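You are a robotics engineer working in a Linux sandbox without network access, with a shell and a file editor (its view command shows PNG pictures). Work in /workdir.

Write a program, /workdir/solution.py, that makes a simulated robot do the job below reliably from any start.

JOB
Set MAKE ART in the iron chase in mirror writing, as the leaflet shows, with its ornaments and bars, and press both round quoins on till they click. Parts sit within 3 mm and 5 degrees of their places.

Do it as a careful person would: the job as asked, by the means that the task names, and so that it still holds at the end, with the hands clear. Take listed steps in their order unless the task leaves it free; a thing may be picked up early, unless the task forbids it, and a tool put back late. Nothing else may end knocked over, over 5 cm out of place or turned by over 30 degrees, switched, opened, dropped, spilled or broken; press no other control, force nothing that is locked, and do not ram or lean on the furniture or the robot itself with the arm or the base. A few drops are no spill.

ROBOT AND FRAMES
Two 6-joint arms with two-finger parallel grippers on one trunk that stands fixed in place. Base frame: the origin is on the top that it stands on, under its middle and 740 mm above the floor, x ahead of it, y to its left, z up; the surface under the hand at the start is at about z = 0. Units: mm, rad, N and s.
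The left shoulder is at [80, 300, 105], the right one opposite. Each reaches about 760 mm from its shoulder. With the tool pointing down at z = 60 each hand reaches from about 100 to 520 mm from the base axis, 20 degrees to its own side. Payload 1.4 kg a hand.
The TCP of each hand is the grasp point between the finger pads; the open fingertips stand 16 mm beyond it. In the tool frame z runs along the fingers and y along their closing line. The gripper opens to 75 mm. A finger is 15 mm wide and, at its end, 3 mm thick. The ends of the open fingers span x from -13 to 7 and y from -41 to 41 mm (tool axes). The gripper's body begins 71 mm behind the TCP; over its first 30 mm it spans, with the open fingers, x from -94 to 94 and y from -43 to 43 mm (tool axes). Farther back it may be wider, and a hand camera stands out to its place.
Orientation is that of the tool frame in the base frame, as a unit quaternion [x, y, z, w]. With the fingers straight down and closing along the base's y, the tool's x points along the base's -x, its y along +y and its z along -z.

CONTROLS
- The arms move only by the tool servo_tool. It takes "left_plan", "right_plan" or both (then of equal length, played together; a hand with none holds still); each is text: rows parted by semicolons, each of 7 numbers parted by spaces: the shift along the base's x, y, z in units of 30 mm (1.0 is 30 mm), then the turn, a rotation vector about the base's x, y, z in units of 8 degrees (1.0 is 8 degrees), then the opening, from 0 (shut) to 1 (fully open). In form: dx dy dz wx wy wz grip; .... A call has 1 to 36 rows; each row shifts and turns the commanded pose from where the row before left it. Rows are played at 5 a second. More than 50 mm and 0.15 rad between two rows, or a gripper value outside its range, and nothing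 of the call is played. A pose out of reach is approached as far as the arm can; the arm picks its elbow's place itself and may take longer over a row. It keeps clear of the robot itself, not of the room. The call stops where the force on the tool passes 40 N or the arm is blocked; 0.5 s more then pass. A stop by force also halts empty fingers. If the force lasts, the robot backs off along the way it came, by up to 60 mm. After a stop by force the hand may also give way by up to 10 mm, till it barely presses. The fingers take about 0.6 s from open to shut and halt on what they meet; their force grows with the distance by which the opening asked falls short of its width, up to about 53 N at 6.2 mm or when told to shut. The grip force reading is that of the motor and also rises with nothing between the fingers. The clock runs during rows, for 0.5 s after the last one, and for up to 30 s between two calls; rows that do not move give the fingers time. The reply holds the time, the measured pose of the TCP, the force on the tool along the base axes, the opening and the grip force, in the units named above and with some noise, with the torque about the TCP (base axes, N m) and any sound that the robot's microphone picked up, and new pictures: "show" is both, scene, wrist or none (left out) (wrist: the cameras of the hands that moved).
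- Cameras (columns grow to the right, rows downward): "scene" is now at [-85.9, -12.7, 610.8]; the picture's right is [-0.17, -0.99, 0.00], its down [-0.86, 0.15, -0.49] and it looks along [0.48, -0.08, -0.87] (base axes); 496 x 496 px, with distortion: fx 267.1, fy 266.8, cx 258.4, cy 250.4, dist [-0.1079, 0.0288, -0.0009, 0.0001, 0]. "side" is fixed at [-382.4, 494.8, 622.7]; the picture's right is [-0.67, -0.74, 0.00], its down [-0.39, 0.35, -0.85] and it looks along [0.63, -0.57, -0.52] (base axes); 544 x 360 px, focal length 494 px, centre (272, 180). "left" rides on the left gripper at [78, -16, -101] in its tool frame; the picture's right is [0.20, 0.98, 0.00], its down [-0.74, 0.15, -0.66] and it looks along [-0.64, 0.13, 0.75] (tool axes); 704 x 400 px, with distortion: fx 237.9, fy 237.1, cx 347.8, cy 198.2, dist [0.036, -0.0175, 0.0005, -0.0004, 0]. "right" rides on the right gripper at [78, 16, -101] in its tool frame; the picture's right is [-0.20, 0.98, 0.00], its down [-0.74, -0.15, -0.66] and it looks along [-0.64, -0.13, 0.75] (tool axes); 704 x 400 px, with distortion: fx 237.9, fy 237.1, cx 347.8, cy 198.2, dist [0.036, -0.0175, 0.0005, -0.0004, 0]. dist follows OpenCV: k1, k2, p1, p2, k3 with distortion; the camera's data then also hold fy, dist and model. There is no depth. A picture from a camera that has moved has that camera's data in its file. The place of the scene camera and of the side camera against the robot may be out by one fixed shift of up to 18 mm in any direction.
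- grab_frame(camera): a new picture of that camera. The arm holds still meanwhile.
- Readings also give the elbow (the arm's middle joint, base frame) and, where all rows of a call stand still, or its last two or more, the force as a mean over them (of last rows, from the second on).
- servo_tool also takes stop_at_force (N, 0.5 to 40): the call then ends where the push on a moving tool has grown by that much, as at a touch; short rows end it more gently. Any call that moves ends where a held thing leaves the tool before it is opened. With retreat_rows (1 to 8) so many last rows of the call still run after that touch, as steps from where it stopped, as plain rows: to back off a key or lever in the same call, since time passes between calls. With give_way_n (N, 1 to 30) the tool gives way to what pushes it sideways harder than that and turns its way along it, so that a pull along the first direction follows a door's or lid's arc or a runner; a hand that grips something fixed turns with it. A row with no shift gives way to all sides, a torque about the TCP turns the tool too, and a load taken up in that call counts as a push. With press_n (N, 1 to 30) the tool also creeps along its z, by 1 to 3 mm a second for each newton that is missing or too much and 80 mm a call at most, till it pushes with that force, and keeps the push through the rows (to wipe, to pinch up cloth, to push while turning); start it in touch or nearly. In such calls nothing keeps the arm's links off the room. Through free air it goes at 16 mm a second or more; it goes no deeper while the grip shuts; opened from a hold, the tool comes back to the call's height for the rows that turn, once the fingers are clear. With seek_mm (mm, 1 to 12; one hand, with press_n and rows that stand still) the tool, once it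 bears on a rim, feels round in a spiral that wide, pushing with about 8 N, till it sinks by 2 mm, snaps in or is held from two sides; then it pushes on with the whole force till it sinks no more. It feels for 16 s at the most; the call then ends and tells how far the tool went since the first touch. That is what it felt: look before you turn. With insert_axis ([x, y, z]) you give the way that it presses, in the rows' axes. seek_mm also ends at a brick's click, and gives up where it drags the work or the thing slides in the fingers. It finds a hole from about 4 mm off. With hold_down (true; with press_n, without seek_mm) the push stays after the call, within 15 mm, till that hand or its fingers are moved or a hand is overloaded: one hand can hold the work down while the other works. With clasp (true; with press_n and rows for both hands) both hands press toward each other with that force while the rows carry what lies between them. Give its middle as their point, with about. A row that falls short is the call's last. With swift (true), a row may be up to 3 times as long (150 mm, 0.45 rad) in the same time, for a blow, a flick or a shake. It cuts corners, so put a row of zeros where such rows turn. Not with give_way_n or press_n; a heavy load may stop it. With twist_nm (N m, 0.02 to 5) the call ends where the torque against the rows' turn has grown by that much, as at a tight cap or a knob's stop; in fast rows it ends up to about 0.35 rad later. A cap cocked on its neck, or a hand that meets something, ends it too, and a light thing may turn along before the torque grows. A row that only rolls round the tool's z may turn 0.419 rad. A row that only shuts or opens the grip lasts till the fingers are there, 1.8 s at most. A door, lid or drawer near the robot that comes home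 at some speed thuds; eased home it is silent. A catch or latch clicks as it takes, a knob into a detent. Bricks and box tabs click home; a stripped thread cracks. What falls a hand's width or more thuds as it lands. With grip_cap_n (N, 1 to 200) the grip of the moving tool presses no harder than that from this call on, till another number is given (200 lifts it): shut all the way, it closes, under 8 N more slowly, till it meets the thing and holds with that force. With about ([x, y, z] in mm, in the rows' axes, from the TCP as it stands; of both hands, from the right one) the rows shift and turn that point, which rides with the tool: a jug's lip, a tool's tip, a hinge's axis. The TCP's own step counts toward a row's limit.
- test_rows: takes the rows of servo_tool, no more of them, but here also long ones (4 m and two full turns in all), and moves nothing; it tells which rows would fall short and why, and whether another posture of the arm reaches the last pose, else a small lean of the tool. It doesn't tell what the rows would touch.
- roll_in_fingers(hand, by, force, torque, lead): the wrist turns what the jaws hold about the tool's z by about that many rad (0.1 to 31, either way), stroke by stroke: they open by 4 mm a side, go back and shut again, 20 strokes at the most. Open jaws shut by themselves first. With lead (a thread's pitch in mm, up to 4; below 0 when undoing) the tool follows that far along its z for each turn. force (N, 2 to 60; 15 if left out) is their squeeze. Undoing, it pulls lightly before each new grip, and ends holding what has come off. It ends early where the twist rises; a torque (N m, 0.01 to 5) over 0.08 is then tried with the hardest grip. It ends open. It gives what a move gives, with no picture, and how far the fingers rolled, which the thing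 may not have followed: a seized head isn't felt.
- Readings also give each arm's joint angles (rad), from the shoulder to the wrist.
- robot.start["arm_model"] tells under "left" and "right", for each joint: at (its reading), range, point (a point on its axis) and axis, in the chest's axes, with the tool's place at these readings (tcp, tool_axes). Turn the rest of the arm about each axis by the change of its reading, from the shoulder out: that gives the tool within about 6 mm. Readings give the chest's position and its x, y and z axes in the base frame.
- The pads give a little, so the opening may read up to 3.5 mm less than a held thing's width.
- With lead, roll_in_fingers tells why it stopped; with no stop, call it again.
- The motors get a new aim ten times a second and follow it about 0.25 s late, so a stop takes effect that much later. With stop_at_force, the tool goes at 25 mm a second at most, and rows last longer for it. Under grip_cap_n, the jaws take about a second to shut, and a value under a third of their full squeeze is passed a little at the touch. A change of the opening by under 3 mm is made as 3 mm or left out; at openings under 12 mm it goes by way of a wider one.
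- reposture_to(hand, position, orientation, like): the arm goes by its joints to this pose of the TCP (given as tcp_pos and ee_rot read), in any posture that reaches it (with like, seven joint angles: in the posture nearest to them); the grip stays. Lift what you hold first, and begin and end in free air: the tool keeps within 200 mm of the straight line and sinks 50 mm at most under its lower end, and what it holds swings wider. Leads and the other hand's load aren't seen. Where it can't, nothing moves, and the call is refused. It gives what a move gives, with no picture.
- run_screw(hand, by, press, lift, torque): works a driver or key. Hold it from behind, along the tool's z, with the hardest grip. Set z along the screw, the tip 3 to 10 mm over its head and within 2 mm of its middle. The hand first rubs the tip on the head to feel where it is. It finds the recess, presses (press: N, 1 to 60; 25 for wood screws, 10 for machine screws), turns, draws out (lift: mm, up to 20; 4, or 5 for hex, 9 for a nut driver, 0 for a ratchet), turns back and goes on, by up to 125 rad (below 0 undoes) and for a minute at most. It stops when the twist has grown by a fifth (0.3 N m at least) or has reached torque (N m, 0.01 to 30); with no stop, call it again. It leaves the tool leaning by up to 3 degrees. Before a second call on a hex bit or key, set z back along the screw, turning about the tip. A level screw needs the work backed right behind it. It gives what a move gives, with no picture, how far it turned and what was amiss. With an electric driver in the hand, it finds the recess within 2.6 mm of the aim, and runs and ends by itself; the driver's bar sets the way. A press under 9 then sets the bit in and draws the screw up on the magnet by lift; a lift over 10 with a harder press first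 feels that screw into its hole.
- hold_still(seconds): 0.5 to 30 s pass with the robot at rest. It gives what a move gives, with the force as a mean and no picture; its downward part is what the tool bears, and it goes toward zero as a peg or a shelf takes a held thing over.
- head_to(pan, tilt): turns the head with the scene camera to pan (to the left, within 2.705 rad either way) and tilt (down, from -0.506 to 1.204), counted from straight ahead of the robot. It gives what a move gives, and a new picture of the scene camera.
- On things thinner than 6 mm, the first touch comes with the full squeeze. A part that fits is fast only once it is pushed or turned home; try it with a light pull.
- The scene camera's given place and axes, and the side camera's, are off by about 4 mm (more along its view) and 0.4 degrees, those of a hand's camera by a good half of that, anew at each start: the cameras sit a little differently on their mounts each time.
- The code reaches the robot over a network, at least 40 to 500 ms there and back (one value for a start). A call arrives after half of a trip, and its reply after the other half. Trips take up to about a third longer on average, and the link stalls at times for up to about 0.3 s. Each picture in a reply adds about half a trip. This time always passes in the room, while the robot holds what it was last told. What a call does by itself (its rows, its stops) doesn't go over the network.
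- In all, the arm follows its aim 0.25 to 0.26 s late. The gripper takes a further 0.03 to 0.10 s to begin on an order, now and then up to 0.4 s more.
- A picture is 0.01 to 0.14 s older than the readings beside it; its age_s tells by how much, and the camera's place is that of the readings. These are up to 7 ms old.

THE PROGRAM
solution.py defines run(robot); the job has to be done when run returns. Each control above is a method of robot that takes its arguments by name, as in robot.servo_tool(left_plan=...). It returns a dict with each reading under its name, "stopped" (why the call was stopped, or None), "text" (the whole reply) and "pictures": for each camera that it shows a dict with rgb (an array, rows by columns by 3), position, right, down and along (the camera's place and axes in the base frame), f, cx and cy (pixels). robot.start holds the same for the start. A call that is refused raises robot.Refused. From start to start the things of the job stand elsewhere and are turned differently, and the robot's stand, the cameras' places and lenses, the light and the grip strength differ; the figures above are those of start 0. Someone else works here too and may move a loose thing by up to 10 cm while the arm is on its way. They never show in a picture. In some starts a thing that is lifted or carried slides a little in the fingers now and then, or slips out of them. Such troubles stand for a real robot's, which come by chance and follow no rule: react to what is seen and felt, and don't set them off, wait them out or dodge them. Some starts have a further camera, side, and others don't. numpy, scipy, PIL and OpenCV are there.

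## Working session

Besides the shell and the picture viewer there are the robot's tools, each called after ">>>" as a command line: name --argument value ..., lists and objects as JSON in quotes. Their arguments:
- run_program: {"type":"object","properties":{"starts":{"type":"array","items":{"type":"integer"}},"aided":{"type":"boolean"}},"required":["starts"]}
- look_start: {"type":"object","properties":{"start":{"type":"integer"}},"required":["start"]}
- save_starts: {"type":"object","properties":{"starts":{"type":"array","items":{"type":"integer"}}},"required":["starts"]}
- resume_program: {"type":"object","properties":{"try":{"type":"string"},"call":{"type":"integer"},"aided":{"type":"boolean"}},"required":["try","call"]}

Start 0 reads:
t: 0.0
left_tcp_pos: [398.4, 295.3, 112.1]
left_ee_rot: [-0.001, 1.0, -0.003, -0.005]
left_wrist_force: [-0.2, -0.1, -0.4]
left_ft_torque: [0.0, -0.05, 0.0]
left_opening: 75.0
left_grip_force: 0.0
left_joint angles: [0.009, 0.442, 0.0, 1.337, 1.374, 1.564, 0.01]
left_elbow: [193.0, 299.1, 343.9]
right_tcp_pos: [398.9, -294.8, 119.2]
right_ee_rot: [0.0, 1.0, 0.004, -0.012]
right_wrist_force: [-0.8, -0.1, -1.1]
right_ft_torque: [0.0, -0.01, -0.01]
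right_opening: 75.0
right_grip_force: 0.0
right_joint angles: [0.009, 0.459, 0.0, 1.286, 1.421, 1.562, 0.009]
right_elbow: [197.1, -298.9, 342.0]
chest position: [-0.1, -0.1, 104.9]
chest axes: [[1.0, 0.0, 0.0], [0.0, 1.0, 0.0], [0.0, 0.0, 1.0]]
head pan, tilt: [-0.171, 1.061]
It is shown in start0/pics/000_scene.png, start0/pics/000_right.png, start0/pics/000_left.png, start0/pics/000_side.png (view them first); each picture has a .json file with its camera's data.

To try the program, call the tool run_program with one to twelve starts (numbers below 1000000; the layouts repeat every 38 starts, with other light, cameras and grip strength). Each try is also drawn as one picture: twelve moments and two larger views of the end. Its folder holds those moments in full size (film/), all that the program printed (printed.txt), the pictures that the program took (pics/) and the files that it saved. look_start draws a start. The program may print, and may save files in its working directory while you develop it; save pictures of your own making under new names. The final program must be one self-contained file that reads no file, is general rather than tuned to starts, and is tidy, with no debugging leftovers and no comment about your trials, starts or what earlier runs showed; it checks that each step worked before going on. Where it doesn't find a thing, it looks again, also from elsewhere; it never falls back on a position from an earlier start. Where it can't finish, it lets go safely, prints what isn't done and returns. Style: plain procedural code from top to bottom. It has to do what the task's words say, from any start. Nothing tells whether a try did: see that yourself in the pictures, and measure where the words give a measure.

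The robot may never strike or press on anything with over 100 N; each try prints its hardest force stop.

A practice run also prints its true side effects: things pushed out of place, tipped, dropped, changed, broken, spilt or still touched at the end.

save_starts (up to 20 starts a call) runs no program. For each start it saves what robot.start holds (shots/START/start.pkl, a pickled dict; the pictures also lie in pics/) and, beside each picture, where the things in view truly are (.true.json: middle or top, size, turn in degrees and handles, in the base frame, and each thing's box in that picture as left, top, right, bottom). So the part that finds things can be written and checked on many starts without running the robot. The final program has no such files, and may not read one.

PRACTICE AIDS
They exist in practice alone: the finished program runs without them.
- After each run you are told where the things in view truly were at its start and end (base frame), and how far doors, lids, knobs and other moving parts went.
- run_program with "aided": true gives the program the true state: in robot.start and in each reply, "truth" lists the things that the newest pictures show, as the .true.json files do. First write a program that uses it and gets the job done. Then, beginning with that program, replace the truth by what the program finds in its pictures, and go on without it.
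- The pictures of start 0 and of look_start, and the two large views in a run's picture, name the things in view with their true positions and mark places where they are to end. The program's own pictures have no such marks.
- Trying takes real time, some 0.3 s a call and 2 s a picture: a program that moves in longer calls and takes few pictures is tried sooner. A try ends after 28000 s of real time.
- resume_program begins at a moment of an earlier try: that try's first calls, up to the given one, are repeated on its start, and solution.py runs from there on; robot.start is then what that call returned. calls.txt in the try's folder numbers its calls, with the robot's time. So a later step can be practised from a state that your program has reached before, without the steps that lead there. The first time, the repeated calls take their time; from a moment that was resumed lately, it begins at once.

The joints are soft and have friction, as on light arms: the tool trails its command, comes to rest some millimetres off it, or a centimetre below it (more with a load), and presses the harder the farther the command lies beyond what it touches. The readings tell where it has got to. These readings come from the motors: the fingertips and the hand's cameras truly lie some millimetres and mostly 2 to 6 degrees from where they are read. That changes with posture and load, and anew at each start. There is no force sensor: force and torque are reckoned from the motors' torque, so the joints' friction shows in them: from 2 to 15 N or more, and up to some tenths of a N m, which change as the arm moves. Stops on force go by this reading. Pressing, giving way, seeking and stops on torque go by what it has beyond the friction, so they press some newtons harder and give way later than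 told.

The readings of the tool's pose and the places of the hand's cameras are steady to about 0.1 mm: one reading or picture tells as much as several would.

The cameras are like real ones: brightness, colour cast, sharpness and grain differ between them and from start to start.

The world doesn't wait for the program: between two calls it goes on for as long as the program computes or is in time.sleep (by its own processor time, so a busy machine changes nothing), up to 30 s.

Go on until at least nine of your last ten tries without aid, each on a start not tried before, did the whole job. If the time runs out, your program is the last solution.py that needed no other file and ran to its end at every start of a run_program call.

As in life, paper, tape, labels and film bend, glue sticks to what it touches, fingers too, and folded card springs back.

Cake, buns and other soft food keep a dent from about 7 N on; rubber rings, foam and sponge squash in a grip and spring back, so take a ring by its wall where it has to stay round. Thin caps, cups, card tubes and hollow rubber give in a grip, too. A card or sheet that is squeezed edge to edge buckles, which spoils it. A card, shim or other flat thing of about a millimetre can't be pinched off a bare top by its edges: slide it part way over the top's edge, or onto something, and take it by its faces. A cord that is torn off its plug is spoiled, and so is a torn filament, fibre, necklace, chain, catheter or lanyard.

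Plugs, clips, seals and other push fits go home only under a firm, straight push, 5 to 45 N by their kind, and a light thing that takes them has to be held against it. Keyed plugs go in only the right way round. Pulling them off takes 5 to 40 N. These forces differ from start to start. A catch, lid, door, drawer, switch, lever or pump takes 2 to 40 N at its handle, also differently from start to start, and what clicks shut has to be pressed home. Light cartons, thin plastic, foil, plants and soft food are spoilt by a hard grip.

```bash
cd /workdir; ls -laR . | head -60; nproc; free -g; python3 -c "import cv2, scipy, numpy; print(cv2.__version__, scipy.__version__, numpy.__version__)"; pip list 2>/dev/null
```

```text
.:
total 16
drwxr-xr-x  4 agent agent 4096 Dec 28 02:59 .
drwxr-xr-x 22 root  root  4096 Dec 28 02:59 ..
drwxr-xr-x  2 agent agent 4096 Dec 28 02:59 pics
drwxr-xr-x  3 agent agent 4096 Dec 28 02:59 start0

./pics:
total 8
drwxr-xr-x 2 agent agent 4096 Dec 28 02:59 .
drwxr-xr-x 4 agent agent 4096 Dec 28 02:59 ..

./start0:
total 12
drwxr-xr-x 3 agent agent 4096 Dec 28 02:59 .
drwxr-xr-x 4 agent agent 4096 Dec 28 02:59 ..
drwxr-xr-x 2 agent agent 4096 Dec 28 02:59 pics

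./start0/pics:
total 1492
drwxr-xr-x 2 agent agent   4096 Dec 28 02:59 .
drwxr-xr-x 3 agent agent   4096 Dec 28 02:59 ..
-rw-r--r-- 1 agent agent    272 Jan  1  1970 000_left.json
-rw-r--r-- 1 agent agent 407539 Jan  1  1970 000_left.png
-rw-r--r-- 1 agent agent    274 Jan  1  1970 000_right.json
-rw-r--r-- 1 agent agent 406929 Jan  1  1970 000_right.png
-rw-r--r-- 1 agent agent    270 Jan  1  1970 000_scene.json
-rw-r--r-- 1 agent agent 321578 Jan  1  1970 000_scene.png
-rw-r--r-- 1 agent agent    197 Jan  1  1970 000_side.json
-rw-r--r-- 1 agent agent 357083 Jan  1  1970 000_side.png
2
               total        used        free      shared  buff/cache   available
Mem:               3           0           3           0           0           3
Swap:              0           0           0
4.12.0 1.16.1 2.3.5
```

View /workdir/start0/pics/000_scene.png

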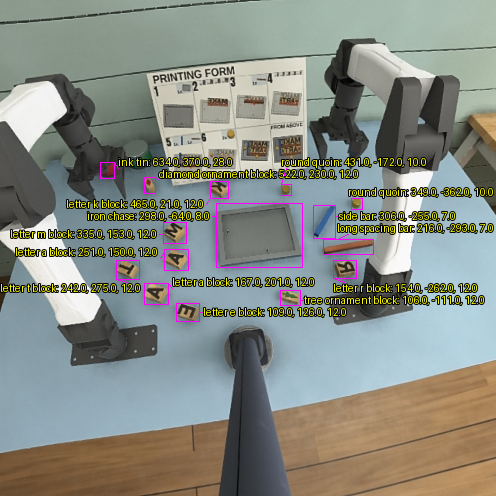

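View /workdir/start0/pics/000_right.png

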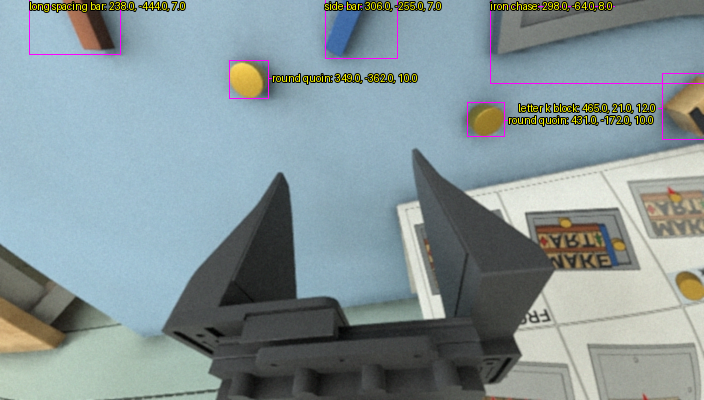

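View /workdir/start0/pics/000_left.png

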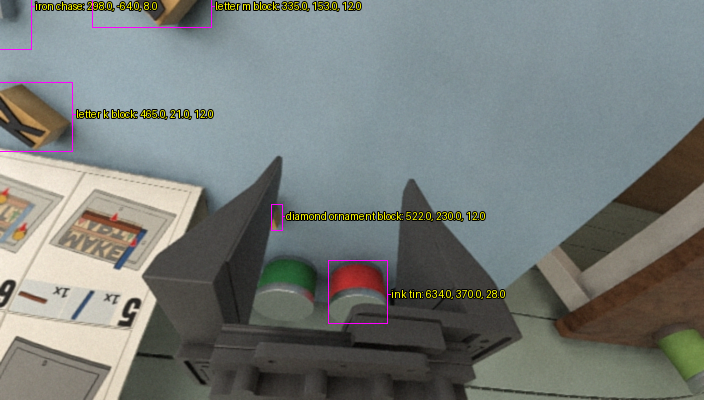

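View /workdir/start0/pics/000_side.png

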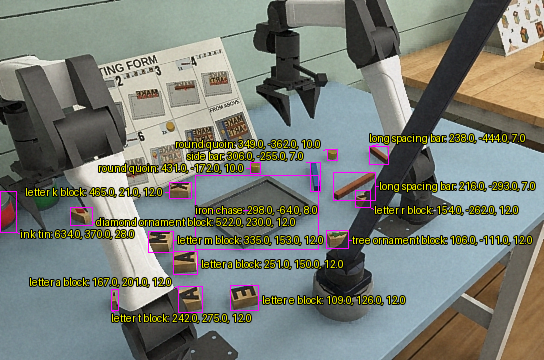

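>>> save_starts --starts '[0,1,2,3,4,5,6,7,8,9,10,11,12,13,14,15,16,17,18,19]'

```text
shots/0: start.pkl, pics/000_scene.true.json, pics/000_right.true.json, pics/000_left.true.json, pics/000_side.true.json
shots/1: start.pkl, pics/000_scene.true.json, pics/000_right.true.json, pics/000_left.true.json, pics/000_side.true.json
shots/2: start.pkl, pics/000_scene.true.json, pics/000_right.true.json, pics/000_left.true.json, pics/000_side.true.json
shots/3: start.pkl, pics/000_scene.true.json, pics/000_right.true.json, pics/000_left.true.json, pics/000_side.true.json
shots/4: start.pkl, pics/000_scene.true.json, pics/000_right.true.json, pics/000_left.true.json, pics/000_side.true.json
shots/5: start.pkl, pics/000_scene.true.json, pics/000_right.true.json, pics/000_left.true.json, pics/000_side.true.json
shots/6: start.pkl, pics/000_scene.true.json, pics/000_right.true.json, pics/000_left.true.json, pics/000_side.true.json
shots/7: start.pkl, pics/000_scene.true.json, pics/000_right.true.json, pics/000_left.true.json, pics/000_side.true.json
shots/8: start.pkl, pics/000_scene.true.json, pics/000_right.true.json, pics/000_left.true.json, pics/000_side.true.json
shots/9: start.pkl, pics/000_scene.true.json, pics/000_right.true.json, pics/000_left.true.json, pics/000_side.true.json
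shots/10: start.pkl, pics/000_scene.true.json, pics/000_right.true.json, pics/000_left.true.json, pics/000_side.true.json
shots/11: start.pkl, pics/000_scene.true.json, pics/000_right.true.json, pics/000_left.true.json, pics/000_side.true.json
shots/12: start.pkl, pics/000_scene.true.json, pics/000_right.true.json, pics/000_left.true.json, pics/000_side.true.json
shots/13: start.pkl, pics/000_scene.true.json, pics/000_right.true.json, pics/000_left.true.json, pics/000_side.true.json
shots/14: start.pkl, pics/000_scene.true.json, pics/000_right.true.json, pics/000_left.true.json, pics/000_side.true.json
shots/15: start.pkl, pics/000_scene.true.json, pics/000_right.true.json, pics/000_left.true.json, pics/000_side.true.json
shots/16: start.pkl, pics/000_scene.true.json, pics/000_right.true.json, pics/000_left.true.json, pics/000_side.true.json
shots/17: start.pkl, pics/000_scene.true.json, pics/000_right.true.json, pics/000_left.true.json, pics/000_side.true.json
shots/18: start.pkl, pics/000_scene.true.json, pics/000_right.true.json, pics/000_left.true.json, pics/000_side.true.json
shots/19: start.pkl, pics/000_scene.true.json, pics/000_right.true.json, pics/000_left.true.json, pics/000_side.true.json
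```

```bash
cd /workdir; cat start0/pics/*.json; ls -R shots | head -40; cat shots/0/pics/*scene*.true.json
```

```text
{"position": [322.3, 279.3, 213.8], "right": [-0.203, 0.9792, -0.006], "down": [0.7459, 0.1586, 0.6469], "along": [0.6344, 0.1268, -0.7625], "f": 237.9, "cx": 347.8, "cy": 198.2, "fy": 237.1, "dist": [0.036, -0.0175, 0.0005, -0.0004, 0], "model": "radial", "age_s": 0.022}{"position": [322.7, -279.5, 222.4], "right": [0.2038, 0.9791, 0.0026], "down": [0.7538, -0.1587, 0.6377], "along": [0.6247, -0.128, -0.7703], "f": 237.9, "cx": 347.8, "cy": 198.2, "fy": 237.1, "dist": [0.036, -0.0175, 0.0005, -0.0004, 0], "model": "radial", "age_s": 0.028}{"position": [-85.9, -12.7, 610.8], "right": [-0.17, -0.9855, 0.0], "down": [-0.86, 0.1483, -0.4882], "along": [0.4811, -0.083, -0.8727], "f": 267.1, "cx": 258.4, "cy": 250.4, "fy": 266.8, "dist": [-0.1079, 0.0288, -0.0009, 0.0001, 0], "model": "radial", "age_s": 0.025}{"position": [-382.4, 494.8, 622.7], "right": [-0.6684, -0.7438, 0.0], "down": [-0.3879, 0.3486, -0.8532], "along": [0.6346, -0.5703, -0.5215], "f": 494.5, "cx": 272.0, "cy": 180.0, "age_s": 0.081}shots:
0
1
10
11
12
13
14
15
16
17
18
19
2
3
4
5
6
7
8
9

shots/0:
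pics
start.pkl

shots/0/pics:
000_left.json
000_left.png
000_left.true.json
000_right.json
000_right.png
000_right.true.json
000_scene.json
000_scene.png
000_scene.true.json
000_side.json
000_side.png
000_side.true.json

{"time_s": 0.0, "things": [{"name": "iron chase", "centre": [298.0, -64.0, 8.0], "size": [205.0, 168.0, 15.0], "yaw": -91.0, "tilt": 0, "foot_top_z": [0.0, 15.0], "box": [216, 203, 302, 267]}, {"name": "letter m block", "centre": [335.0, 153.0, 12.0], "size": [40.0, 42.0, 23.0], "yaw": -42.0, "tilt": 0, "foot_top_z": [0.0, 23.0], "box": [163, 222, 186, 243]}, {"name": "letter a block", "centre": [251.0, 150.0, 12.0], "size": [34.0, 42.0, 23.0], "yaw": -35.0, "tilt": 0, "foot_top_z": [0.0, 23.0], "box": [164, 249, 188, 270]}, {"name": "letter k block", "centre": [465.0, 21.0, 12.0], "size": [33.0, 42.0, 23.0], "yaw": -44.0, "tilt": 0, "foot_top_z": [0.0, 23.0], "box": [210, 181, 228, 198]}, {"name": "letter e block", "centre": [109.0, 126.0, 12.0], "size": [28.0, 42.0, 23.0], "yaw": -25.0, "tilt": 0, "foot_top_z": [0.0, 23.0], "box": [176, 303, 199, 321]}, {"name": "diamond ornament block", "centre": [522.0, 230.0, 12.0], "size": [20.0, 42.0, 23.0], "yaw": -71.0, "tilt": 0, "foot_top_z": [0.0, 23.0], "box": [144, 177, 155, 193]}, {"name": "letter a block", "centre": [167.0, 201.0, 12.0], "size": [34.0, 42.0, 23.0], "yaw": -27.0, "tilt": 0, "foot_top_z": [0.0, 23.0], "box": [144, 283, 168, 304]}, {"name": "letter r block", "centre": [154.0, -262.0, 12.0], "size": [32.0, 42.0, 23.0], "yaw": -179.0, "tilt": 0, "foot_top_z": [0.0, 23.0], "box": [333, 260, 356, 278]}, {"name": "letter t block", "centre": [242.0, 275.0, 12.0], "size": [30.0, 42.0, 23.0], "yaw": 150.0, "tilt": 0, "foot_top_z": [0.0, 23.0], "box": [116, 260, 139, 279]}, {"name": "tree ornament block",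 "centre": [106.0, -111.0, 12.0], "size": [20.0, 42.0, 23.0], "yaw": 153.0, "tilt": 0, "foot_top_z": [0.0, 23.0], "box": [280, 290, 300, 305]}, {"name": "long spacing bar", "centre": [216.0, -293.0, 7.0], "size": [136.0, 14.0, 14.0], "yaw": -89.0, "tilt": 0, "foot_top_z": [0.0, 14.0], "box": [323, 239, 373, 254]}, {"name": "long spacing bar", "centre": [238.0, -444.0, 7.0], "size": [136.0, 14.0, 14.0], "yaw": -18.0, "tilt": 0, "foot_top_z": [0.0, 14.0]}, {"name": "side bar", "centre": [306.0, -255.0, 7.0], "size": [110.0, 14.0, 14.0], "yaw": -41.0, "tilt": 0, "foot_top_z": [0.0, 14.0], "box": [313, 205, 335, 238]}, {"name": "round quoin", "centre": [349.0, -362.0, 10.0], "size": [26.0, 26.0, 19.0], "yaw": 40.0, "tilt": 0, "foot_top_z": [0.0, 19.0], "box": [351, 198, 362, 209]}, {"name": "round quoin", "centre": [431.0, -172.0, 10.0], "size": [26.0, 26.0, 19.0], "yaw": 85.0, "tilt": 0, "foot_top_z": [0.0, 19.0], "box": [281, 184, 291, 195]}, {"name": "ink tin", "centre": [634.0, 370.0, 28.0], "size": [80.0, 80.0, 55.0], "yaw": 0.0, "tilt": 0, "foot_top_z": [0.0, 55.0], "box": [100, 162, 114, 178]}]}
```

>>> save_starts --starts '[20,21,22,23,24,25,26,27,28,29,30,31,32,33,34,35,36,37]'

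```text
shots/20: start.pkl, pics/000_scene.true.json, pics/000_right.true.json, pics/000_left.true.json, pics/000_side.true.json
shots/21: start.pkl, pics/000_scene.true.json, pics/000_right.true.json, pics/000_left.true.json, pics/000_side.true.json
shots/22: start.pkl, pics/000_scene.true.json, pics/000_right.true.json, pics/000_left.true.json, pics/000_side.true.json
shots/23: start.pkl, pics/000_scene.true.json, pics/000_right.true.json, pics/000_left.true.json, pics/000_side.true.json
shots/24: start.pkl, pics/000_scene.true.json, pics/000_right.true.json, pics/000_left.true.json, pics/000_side.true.json
shots/25: start.pkl, pics/000_scene.true.json, pics/000_right.true.json, pics/000_left.true.json, pics/000_side.true.json
shots/26: start.pkl, pics/000_scene.true.json, pics/000_right.true.json, pics/000_left.true.json, pics/000_side.true.json
shots/27: start.pkl, pics/000_scene.true.json, pics/000_right.true.json, pics/000_left.true.json, pics/000_side.true.json
shots/28: start.pkl, pics/000_scene.true.json, pics/000_right.true.json, pics/000_left.true.json, pics/000_side.true.json
shots/29: start.pkl, pics/000_scene.true.json, pics/000_right.true.json, pics/000_left.true.json, pics/000_side.true.json
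shots/30: start.pkl, pics/000_scene.true.json, pics/000_right.true.json, pics/000_left.true.json, pics/000_side.true.json
shots/31: start.pkl, pics/000_scene.true.json, pics/000_right.true.json, pics/000_left.true.json, pics/000_side.true.json
shots/32: start.pkl, pics/000_scene.true.json, pics/000_right.true.json, pics/000_left.true.json, pics/000_side.true.json
shots/33: start.pkl, pics/000_scene.true.json, pics/000_right.true.json, pics/000_left.true.json, pics/000_side.true.json
shots/34: start.pkl, pics/000_scene.true.json, pics/000_right.true.json, pics/000_left.true.json, pics/000_side.true.json
shots/35: start.pkl, pics/000_scene.true.json, pics/000_right.true.json, pics/000_left.true.json, pics/000_side.true.json
shots/36: start.pkl, pics/000_scene.true.json, pics/000_right.true.json, pics/000_left.true.json, pics/000_side.true.json
shots/37: start.pkl, pics/000_scene.true.json, pics/000_right.true.json, pics/000_left.true.json, pics/000_side.true.json
```

```bash
cd /workdir; mkdir -p v; python3 -c "
import pickle, cv2, numpy as np
s=pickle.load(open('shots/0/start.pkl','rb'))
for k,v in s.items():
    if k!='pictures': print(k, ':', v)
for k,v in s['pictures'].items(): print(k, {a:b for a,b in v.items() if a!='rgb'})
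im=cv2.imread('shots/0/pics/000_scene.png')
cv2.imwrite('v/a.png', cv2.resize(im[40:340,90:400],None,fx=4,fy=4,interpolation=cv2.INTER_CUBIC))
"
```

```text
stopped : None
text : t: 0.0
left_tcp_pos: [398.4, 295.3, 112.1]
left_ee_rot: [-0.001, 1.0, -0.003, -0.005]
left_wrist_force: [-0.2, -0.1, -0.4]
left_ft_torque: [0.0, -0.05, 0.0]
left_opening: 75.0
left_grip_force: 0.0
left_joint angles: [0.009, 0.442, 0.0, 1.337, 1.374, 1.564, 0.01]
left_elbow: [193.0, 299.1, 343.9]
right_tcp_pos: [398.9, -294.8, 119.2]
right_ee_rot: [0.0, 1.0, 0.004, -0.012]
right_wrist_force: [-0.8, -0.1, -1.1]
right_ft_torque: [0.0, -0.01, -0.01]
right_opening: 75.0
right_grip_force: 0.0
right_joint angles: [0.009, 0.459, 0.0, 1.286, 1.421, 1.562, 0.009]
right_elbow: [197.1, -298.9, 342.0]
chest position: [-0.1, -0.1, 104.9]
chest axes: [[1.0, 0.0, 0.0], [0.0, 1.0, 0.0], [0.0, 0.0, 1.0]]
head pan, tilt: [-0.171, 1.061]
t : 0.0
left_tcp_pos : [398.4, 295.3, 112.1]
left_ee_rot : [-0.001, 1.0, -0.003, -0.005]
left_wrist_force : [-0.2, -0.1, -0.4]
left_ft_torque : [0.0, -0.05, 0.0]
left_opening : 75.0
left_grip_force : 0.0
left_joint angles : [0.009, 0.442, 0.0, 1.337, 1.374, 1.564, 0.01]
left_elbow : [193.0, 299.1, 343.9]
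right_tcp_pos : [398.9, -294.8, 119.2]
right_ee_rot : [0.0, 1.0, 0.004, -0.012]
right_wrist_force : [-0.8, -0.1, -1.1]
right_ft_torque : [0.0, -0.01, -0.01]
right_opening : 75.0
right_grip_force : 0.0
right_joint angles : [0.009, 0.459, 0.0, 1.286, 1.421, 1.562, 0.009]
right_elbow : [197.1, -298.9, 342.0]
chest position : [-0.1, -0.1, 104.9]
chest axes : [[1.0, 0.0, 0.0], [0.0, 1.0, 0.0], [0.0, 0.0, 1.0]]
head pan, tilt : [-0.171, 1.061]
arm_model : {'left': {'at': [0.00838, 0.44227, 0.0, 1.33622, 1.37392, 1.56294, 0.0096], 'range': [[-2.58309, 3.01942], [-1.53589, 2.05949], [0.0, 0.0], [0.03491, 3.05433], [-1.53589, 1.53589], [0.03491, 3.10669], [-2.05949, 2.05949]], 'point': [[60.0, 300.0, -40.9], [80.0, 299.8, 0.0], [80.0, 299.8, 0.0], [193.0, 298.9, 238.6], [445.1, 296.8, 246.8], [483.8, 296.5, 172.4], [443.9, 296.5, 137.5]], 'axis': [[0.0, 0.0, -1.0], [0.0084, 1.0, 0.0], [0.0, 0.0, 0.0], [0.0084, 1.0, 0.0], [0.0084, 1.0, 0.0], [0.9999, -0.0084, -0.0107], [0.0108, 0.0077, 0.9999]], 'slides': [False, False, False, False, False, False, False], 'tcp': [398.5, 295.4, 7.0], 'tool_axes': [[-0.9999, -0.0013, 0.0108], [-0.0014, 1.0, -0.0077], [-0.0108, -0.0077, -0.9999]]}, 'right': {'at': [0.00925, 0.4585, 0.0, 1.28613, 1.42035, 1.56207, 0.0089], 'range': [[-2.58309, 3.01942], [-1.53589, 2.05949], [0.0, 0.0], [0.03491, 3.05433], [-1.53589, 1.53589], [0.03491, 3.10669], [-2.05949, 2.05949]], 'point': [[60.0, -300.0, -40.9], [80.0, -299.8, 0.0], [80.0, -299.8, 0.0], [196.8, -298.7, 236.8], [448.5, -296.4, 253.5], [486.3, -296.0, 178.6], [446.0, -296.1, 144.2]], 'axis': [[0.0, 0.0, 1.0], [-0.0093, 1.0, 0.0], [0.0, 0.0, 0.0], [-0.0093, 1.0, 0.0], [-0.0093, 1.0, 0.0], [-0.9997, -0.0093, 0.0234], [-0.0235, 0.0086, -0.9997]], 'slides': [False, False, False, False, False, False, False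], 'tcp': [398.9, -295.0, 14.3], 'tool_axes': [[-0.9997, -0.0004, 0.0235], [-0.0002, 1.0, 0.0086], [-0.0235, 0.0086, -0.9997]]}}
scene {'position': array([-85.9, -12.7, 610.8]), 'right': array([-0.17  , -0.9855,  0.    ]), 'down': array([-0.86  ,  0.1483, -0.4882]), 'along': array([ 0.4811, -0.083 , -0.8727]), 'f': 267.1, 'cx': 258.4, 'cy': 250.4, 'fy': 266.8, 'dist': array([-1.079e-01,  2.880e-02, -9.000e-04,  1.000e-04,  0.000e+00]), 'model': 'radial', 'age_s': 0.025}
right {'position': array([ 322.7, -279.5,  222.4]), 'right': array([0.2038, 0.9791, 0.0026]), 'down': array([ 0.7538, -0.1587,  0.6377]), 'along': array([ 0.6247, -0.128 , -0.7703]), 'f': 237.9, 'cx': 347.8, 'cy': 198.2, 'fy': 237.1, 'dist': array([ 0.036 , -0.0175,  0.0005, -0.0004,  0.    ]), 'model': 'radial', 'age_s': 0.028}
left {'position': array([322.3, 279.3, 213.8]), 'right': array([-0.203 ,  0.9792, -0.006 ]), 'down': array([0.7459, 0.1586, 0.6469]), 'along': array([ 0.6344,  0.1268, -0.7625]), 'f': 237.9, 'cx': 347.8, 'cy': 198.2, 'fy': 237.1, 'dist': array([ 0.036 , -0.0175,  0.0005, -0.0004,  0.    ]), 'model': 'radial', 'age_s': 0.022}
side {'position': array([-382.4,  494.8,  622.7]), 'right': array([-0.6684, -0.7438,  0.    ]), 'down': array([-0.3879,  0.3486, -0.8532]), 'along': array([ 0.6346, -0.5703, -0.5215]), 'f': 494.5, 'cx': 272.0, 'cy': 180.0, 'age_s': 0.081}
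```

View /workdir/v/a.png

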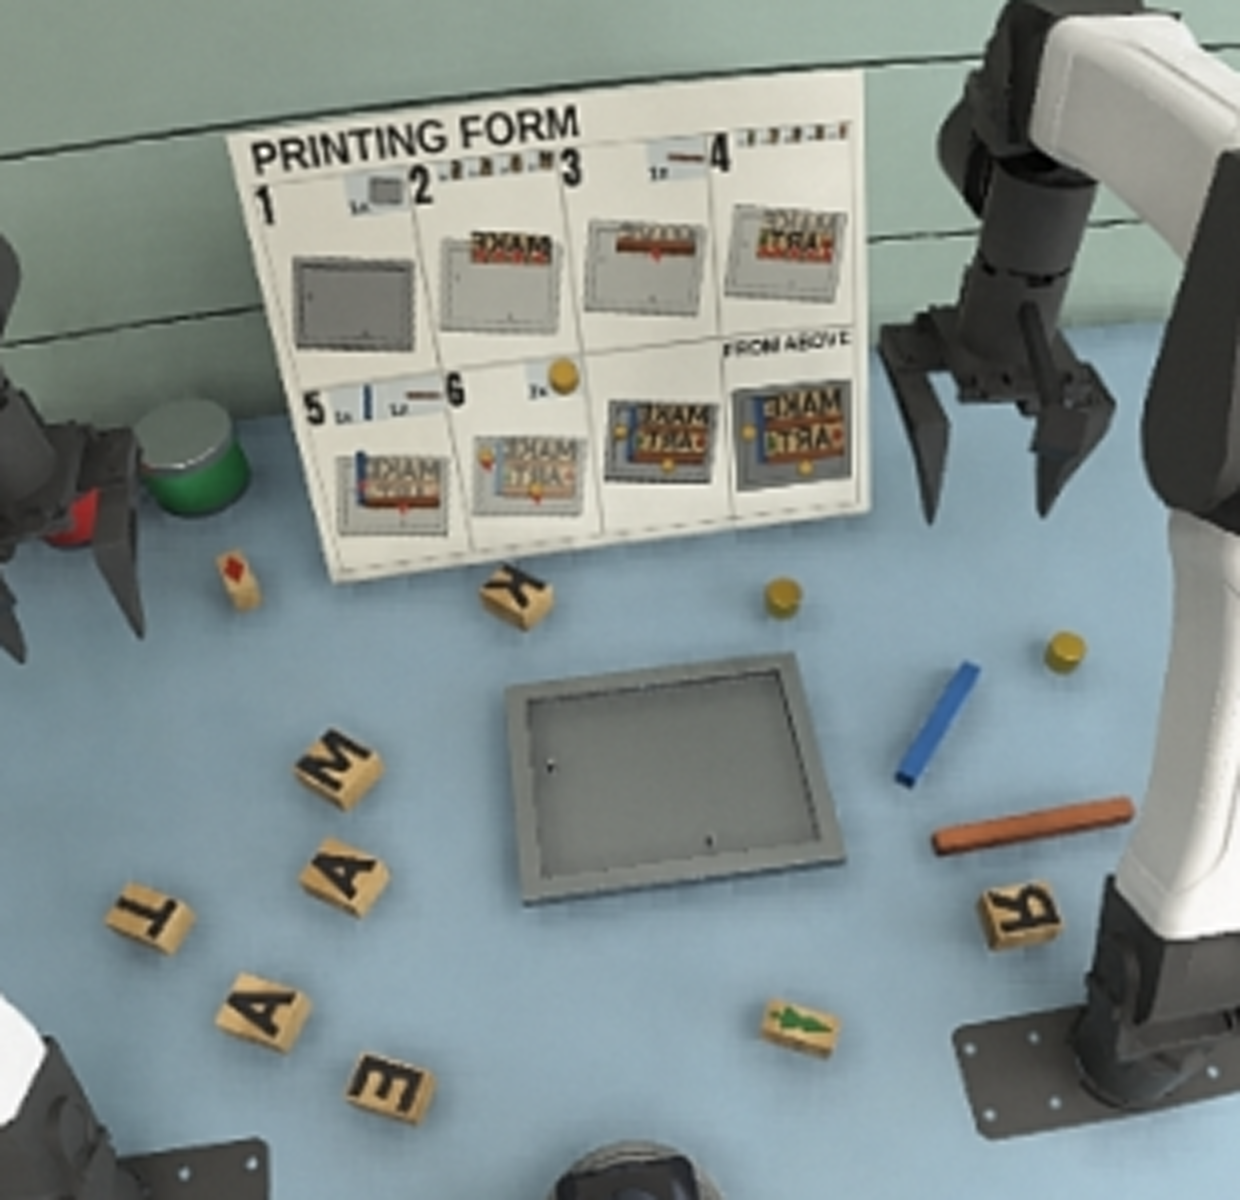

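```bash
cd /workdir; cat > stats.py <<'E'
import json,glob,pickle,numpy as np,collections
from collections import defaultdict
allt={}
for s in range(38):
    T={}
    for f in glob.glob(f'shots/{s}/pics/*.true.json'):
        for t in json.load(open(f))['things']:
            T[(t['name'],tuple(t['centre']))]=t
    allt[s]=list(T.values())
    st=pickle.load(open(f'shots/{s}/start.pkl','rb'))
    ch=[t for t in T.values() if t['name']=='iron chase'][0]
    print(s,len(T),ch['centre'],ch['size'],ch['yaw'],list(st['pictures']),np.round(st['pictures']['scene']['position']),st['head pan, tilt'],st['left_tcp_pos'],st['right_tcp_pos'], st['pictures']['scene']['rgb'].shape, st['pictures']['scene']['f'], st['pictures']['left']['rgb'].shape,st['pictures']['left']['f'])
pickle.dump(allt,open('allt.pkl','wb'))
D=defaultdict(list)
for s in allt:
    for t in allt[s]: D[t['name']].append(t['centre']+t['size']+[t['yaw']])
np.set_printoptions(suppress=True,linewidth=200)
for k,v in D.items():
    v=np.array(v); print(k,len(v),v.min(0),v.max(0))
E
python3 stats.py
```

```text
0 16 [298.0, -64.0, 8.0] [205.0, 168.0, 15.0] -91.0 ['scene', 'right', 'left', 'side'] [-86. -13. 611.] [-0.171, 1.061] [398.4, 295.3, 112.1] [398.9, -294.8, 119.2] (496, 496, 3) 267.1 (400, 704, 3) 237.9
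1 15 [323.0, 288.0, 8.0] [205.0, 168.0, 15.0] 89.0 ['scene', 'right', 'left', 'side'] [-94.  36. 611.] [0.497, 1.059] [189.2, 628.6, 109.5] [396.6, -295.2, 119.4] (496, 496, 3) 276.1 (400, 704, 3) 237.9
2 16 [349.0, -40.0, 8.0] [205.0, 168.0, 15.0] -90.0 ['scene', 'right', 'left', 'side'] [-83.  -2. 612.] [-0.019, 1.038] [396.9, 295.5, 113.5] [397.0, -295.3, 119.2] (496, 496, 3) 263.2 (400, 704, 3) 237.9
3 16 [313.0, 120.0, 8.0] [205.0, 168.0, 15.0] -6.0 ['scene', 'right', 'left', 'side'] [-76.  17. 622.] [0.202, 0.92] [211.1, 620.7, 110.2] [397.7, -295.1, 119.6] (496, 496, 3) 243.5 (400, 704, 3) 237.9
4 16 [364.0, 12.0, 8.0] [205.0, 168.0, 15.0] 146.0 ['scene', 'right', 'left', 'side'] [-88.  10. 608.] [0.147, 1.094] [395.8, 295.8, 118.1] [298.2, -243.1, 123.9] (496, 496, 3) 275.5 (400, 704, 3) 237.9
5 16 [303.0, 223.0, 8.0] [205.0, 168.0, 15.0] -94.0 ['scene', 'right', 'left', 'side'] [-84.  27. 616.] [0.344, 0.99] [190.4, 628.7, 109.7] [396.7, -295.0, 119.1] (496, 496, 3) 290.7 (400, 704, 3) 237.9
6 16 [357.0, -173.0, 8.0] [205.0, 168.0, 15.0] -92.0 ['scene', 'right', 'left', 'side'] [-90. -14. 608.] [-0.204, 1.107] [396.6, 295.1, 116.4] [393.8, -295.1, 123.3] (496, 496, 3) 277.2 (400, 704, 3) 237.9
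7 16 [361.0, -129.0, 8.0] [205.0, 168.0, 15.0] -97.0 ['scene', 'right', 'left', 'side'] [-76. -14. 622.] [-0.168, 0.927] [395.9, 295.0, 113.2] [396.4, -295.5, 119.8] (496, 496, 3) 259.1 (400, 704, 3) 237.9
8 16 [349.0, -140.0, 8.0] [205.0, 168.0, 15.0] -90.0 ['scene', 'right', 'left', 'side'] [-80. -16. 617.] [-0.194, 0.986] [397.6, 295.3, 111.7] [398.0, -295.6, 119.4] (496, 496, 3) 245.8 (400, 704, 3) 237.9
9 16 [349.0, -40.0, 8.0] [205.0, 168.0, 15.0] -90.0 ['scene', 'right', 'left', 'side'] [-80.   6. 616.] [0.08, 0.995] [391.4, 295.7, 113.6] [396.7, -295.0, 119.4] (496, 496, 3) 273.0 (400, 704, 3) 237.9
10 16 [403.0, -132.0, 8.0] [205.0, 168.0, 15.0] -81.0 ['scene', 'right', 'left', 'side'] [-82. -17. 615.] [-0.215, 1.011] [397.4, 294.9, 112.9] [398.0, -296.0, 119.5] (496, 496, 3) 280.1 (400, 704, 3) 237.9
11 16 [320.0, 36.0, 8.0] [205.0, 168.0, 15.0] -135.0 ['scene', 'right', 'left', 'side'] [-86.  -1. 610.] [-0.017, 1.079] [397.2, 294.9, 123.4] [294.0, -373.9, 125.5] (496, 496, 3) 287.4 (400, 704, 3) 237.9
12 16 [338.0, -131.0, 8.0] [205.0, 168.0, 15.0] -94.0 ['scene', 'right', 'left', 'side'] [-82. -13. 615.] [-0.169, 1.011] [398.2, 295.3, 112.4] [397.5, -294.8, 118.8] (496, 496, 3) 227.7 (400, 704, 3) 237.9
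13 16 [184.0, -72.0, 8.0] [205.0, 168.0, 15.0] -164.0 ['scene', 'right', 'left', 'side'] [-79.   8. 617.] [0.098, 0.979] [398.2, 294.6, 119.3] [397.8, -295.8, 118.8] (496, 496, 3) 279.6 (400, 704, 3) 237.9
14 16 [313.0, -203.0, 8.0] [205.0, 168.0, 15.0] 10.0 ['scene', 'right', 'left', 'side'] [-85. -18. 613.] [-0.234, 1.038] [397.1, 294.8, 113.1] [398.4, -296.1, 118.8] (496, 496, 3) 272.0 (400, 704, 3) 237.9
15 16 [423.0, -299.0, 8.0] [205.0, 168.0, 15.0] -86.0 ['scene', 'right', 'left', 'side'] [-99. -42. 610.] [-0.597, 1.073] [394.9, 298.3, 113.2] [189.6, -628.9, 116.2] (496, 496, 3) 277.2 (400, 704, 3) 237.9
16 16 [356.0, -5.0, 8.0] [205.0, 168.0, 15.0] 5.0 ['scene', 'right', 'left', 'side'] [-68.  -8. 630.] [-0.086, 0.827] [398.0, 295.0, 110.9] [397.0, -295.6, 119.2] (496, 496, 3) 215.4 (400, 704, 3) 237.9
17 16 [365.0, -277.0, 8.0] [205.0, 168.0, 15.0] 100.0 ['scene', 'right', 'left', 'side'] [-85. -44. 624.] [-0.534, 0.902] [397.0, 295.7, 113.2] [187.7, -629.1, 116.6] (496, 496, 3) 237.3 (400, 704, 3) 237.9
18 16 [349.0, -40.0, 8.0] [205.0, 168.0, 15.0] -90.0 ['scene', 'right', 'left', 'side'] [-80.   0. 615.] [0.0, 1.007] [398.6, 294.9, 115.0] [394.0, -295.2, 122.2] (496, 496, 3) 287.3 (400, 704, 3) 237.9
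19 16 [352.0, -188.0, 8.0] [205.0, 168.0, 15.0] -54.0 ['scene', 'right', 'left', 'side'] [-80. -12. 616.] [-0.15, 0.993] [397.1, 295.2, 108.0] [397.6, -295.3, 122.1] (496, 496, 3) 265.5 (400, 704, 3) 237.9
20 16 [220.0, -63.0, 8.0] [205.0, 168.0, 15.0] -133.0 ['scene', 'right', 'left', 'side'] [-89.  -8. 607.] [-0.112, 1.108] [397.9, 295.3, 110.1] [239.5, -467.0, 133.9] (496, 496, 3) 235.0 (400, 704, 3) 237.9
21 15 [274.0, 246.0, 8.0] [205.0, 168.0, 15.0] -91.0 ['scene', 'right', 'left', 'side'] [-93.  27. 608.] [0.38, 1.1] [188.9, 629.6, 109.3] [397.2, -295.6, 119.1] (496, 496, 3) 216.1 (400, 704, 3) 237.9
22 16 [310.0, -39.0, 8.0] [205.0, 168.0, 15.0] -100.0 ['scene', 'right', 'left', 'side'] [-79.   1. 616.] [0.012, 0.993] [393.4, 294.9, 126.6] [398.1, -295.2, 126.5] (496, 496, 3) 287.2 (400, 704, 3) 237.9
23 16 [329.0, -153.0, 8.0] [205.0, 168.0, 15.0] -87.0 ['scene', 'right', 'left', 'side'] [-79. -15. 618.] [-0.183, 0.974] [396.0, 294.9, 112.2] [398.2, -295.7, 119.3] (496, 496, 3) 263.6 (400, 704, 3) 237.9
24 16 [295.0, -111.0, 8.0] [205.0, 168.0, 15.0] -99.0 ['scene', 'right', 'left', 'side'] [-85. -14. 612.] [-0.187, 1.047] [397.1, 295.0, 112.9] [397.1, -295.3, 119.9] (496, 496, 3) 276.2 (400, 704, 3) 237.9
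25 16 [299.0, 10.0, 8.0] [205.0, 168.0, 15.0] -90.0 ['scene', 'right', 'left', 'side'] [-87.  13. 610.] [0.176, 1.07] [397.7, 295.2, 116.5] [393.7, -295.7, 123.1] (496, 496, 3) 241.0 (400, 704, 3) 237.9
26 16 [349.0, -40.0, 8.0] [205.0, 168.0, 15.0] -90.0 ['scene', 'right', 'left', 'side'] [-81.   0. 614.] [0.005, 1.014] [398.6, 294.8, 113.4] [397.3, -295.5, 118.9] (496, 496, 3) 256.1 (400, 704, 3) 237.9
27 16 [267.0, -120.0, 8.0] [205.0, 168.0, 15.0] -3.0 ['scene', 'right', 'left', 'side'] [-92. -15. 607.] [-0.218, 1.119] [397.8, 294.8, 108.1] [398.0, -295.4, 118.7] (496, 496, 3) 267.8 (400, 704, 3) 237.9
28 16 [346.0, 14.0, 8.0] [205.0, 168.0, 15.0] -175.0 ['scene', 'right', 'left', 'side'] [-88.   2. 608.] [0.023, 1.1] [396.6, 295.0, 112.7] [396.6, -295.6, 119.5] (496, 496, 3) 220.4 (400, 704, 3) 237.9
29 16 [305.0, -94.0, 8.0] [205.0, 168.0, 15.0] -90.0 ['scene', 'right', 'left', 'side'] [-87.  -8. 609.] [-0.115, 1.086] [397.5, 295.6, 112.7] [397.3, -294.8, 119.1] (496, 496, 3) 287.0 (400, 704, 3) 237.9
30 16 [367.0, 66.0, 8.0] [205.0, 168.0, 15.0] -91.0 ['scene', 'right', 'left', 'side'] [-89.  15. 609.] [0.206, 1.091] [395.6, 294.8, 112.7] [397.1, -295.6, 119.0] (496, 496, 3) 251.2 (400, 704, 3) 237.9
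31 16 [377.0, -141.0, 8.0] [205.0, 168.0, 15.0] 88.0 ['scene', 'right', 'left', 'side'] [-81. -18. 616.] [-0.218, 0.99] [396.6, 295.1, 112.7] [396.9, -295.8, 119.7] (496, 496, 3) 276.1 (400, 704, 3) 237.9
32 16 [338.0, 57.0, 8.0] [205.0, 168.0, 15.0] -132.0 ['scene', 'right', 'left', 'side'] [-85.  20. 613.] [0.257, 1.028] [397.9, 295.3, 108.4] [299.5, -242.8, 126.2] (496, 496, 3) 260.2 (400, 704, 3) 237.9
33 16 [349.0, -140.0, 8.0] [205.0, 168.0, 15.0] -90.0 ['scene', 'right', 'left', 'side'] [-93. -12. 605.] [-0.185, 1.143] [397.1, 295.2, 107.5] [398.9, -294.9, 118.4] (496, 496, 3) 227.9 (400, 704, 3) 237.9
34 16 [357.0, 154.0, 8.0] [205.0, 168.0, 15.0] -88.0 ['scene', 'right', 'left', 'side'] [-84.  30. 617.] [0.374, 0.986] [397.0, 295.4, 113.7] [397.0, -295.6, 119.8] (496, 496, 3) 275.1 (400, 704, 3) 237.9
35 16 [347.0, -2.0, 8.0] [205.0, 168.0, 15.0] -87.0 ['scene', 'right', 'left', 'side'] [-84.  -1. 612.] [-0.016, 1.052] [397.7, 296.8, 113.1] [397.3, -294.8, 119.6] (496, 496, 3) 239.5 (400, 704, 3) 237.9
36 16 [376.0, -269.0, 8.0] [205.0, 168.0, 15.0] -7.0 ['scene', 'right', 'left', 'side'] [-79. -23. 620.] [-0.271, 0.946] [396.3, 294.7, 113.3] [172.1, -534.8, 119.4] (496, 496, 3) 294.4 (400, 704, 3) 237.9
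37 16 [349.0, 60.0, 8.0] [205.0, 168.0, 15.0] -90.0 ['scene', 'right', 'left', 'side'] [-81.  14. 616.] [0.176, 1.002] [395.0, 295.6, 117.1] [397.3, -295.8, 119.5] (496, 496, 3) 269.0 (400, 704, 3) 237.9
iron chase 38 [ 184. -299.    8.  205.  168.   15. -175.] [423. 288.   8. 205. 168.  15. 146.]
letter m block 38 [  79. -284.   12.   40.   42.   23. -177.] [558. 531.  12.  40.  42.  23. 169.]
letter a block 76 [  76. -108.   12.   34.   42.   23. -179.] [620. 672.  12.  34.  42.  23. 179.]
letter k block 38 [  99. -534.   12.   33.   42.   23. -178.] [559. 592.  12.  33.  42.  23. 163.]
letter e block 38 [ 109. -181.   12.   28.   42.   23. -169.] [628. 587.  12.  28.  42.  23. 157.]
diamond ornament block 38 [  41. -308.   12.   20.   42.   23. -176.] [545. 602.  12.  20.  42.  23. 179.]
letter r block 38 [  93. -417.   12.   32.   42.   23. -179.] [664. 639.  12.  32.  42.  23. 151.]
letter t block 38 [  95. -167.   12.   30.   42.   23. -178.] [669. 561.  12.  30.  42.  23. 172.]
tree ornament block 38 [  32. -111.   12.   20.   42.   23. -164.] [615. 527.  12.  20.  42.  23. 175.]
long spacing bar 76 [ -59. -711.    7.  136.   14.   14. -180.] [615. 274.   7. 136.  14.  14. 180.]
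side bar 38 [  89. -594.    7.  110.   14.   14. -176.] [532. 152.   7. 110.  14.  14. 179.]
round quoin 76 [  77. -598.   10.   26.   26.   19. -177.] [640. 294.  10.  26.  26.  19. 164.]
ink tin 22 [409. 220.  28.  80.  80.  55.   0.] [699. 670.  28.  80.  80.  55.  45.]
leaflet 14 [ 432. -271.  133.  420.  193.  265. -138.] [657. 109. 133. 420. 193. 265. -88.]
```

```bash
cd /workdir; python3 -c "
import cv2,numpy as np
for k in range(4):
    ims=[cv2.imread(f'shots/{s}/pics/000_scene.png') if s<38 else np.zeros((496,496,3),np.uint8) for s in range(k*12,k*12+12)]
    for i,im in enumerate(ims): cv2.putText(im,str(k*12+i),(5,490),0,1,(0,0,255),2)
    cv2.imwrite(f'v/m{k}.png',np.vstack([np.hstack(ims[i*4:i*4+4]) for i in range(3)]))
"
```

```text
(no output)
```

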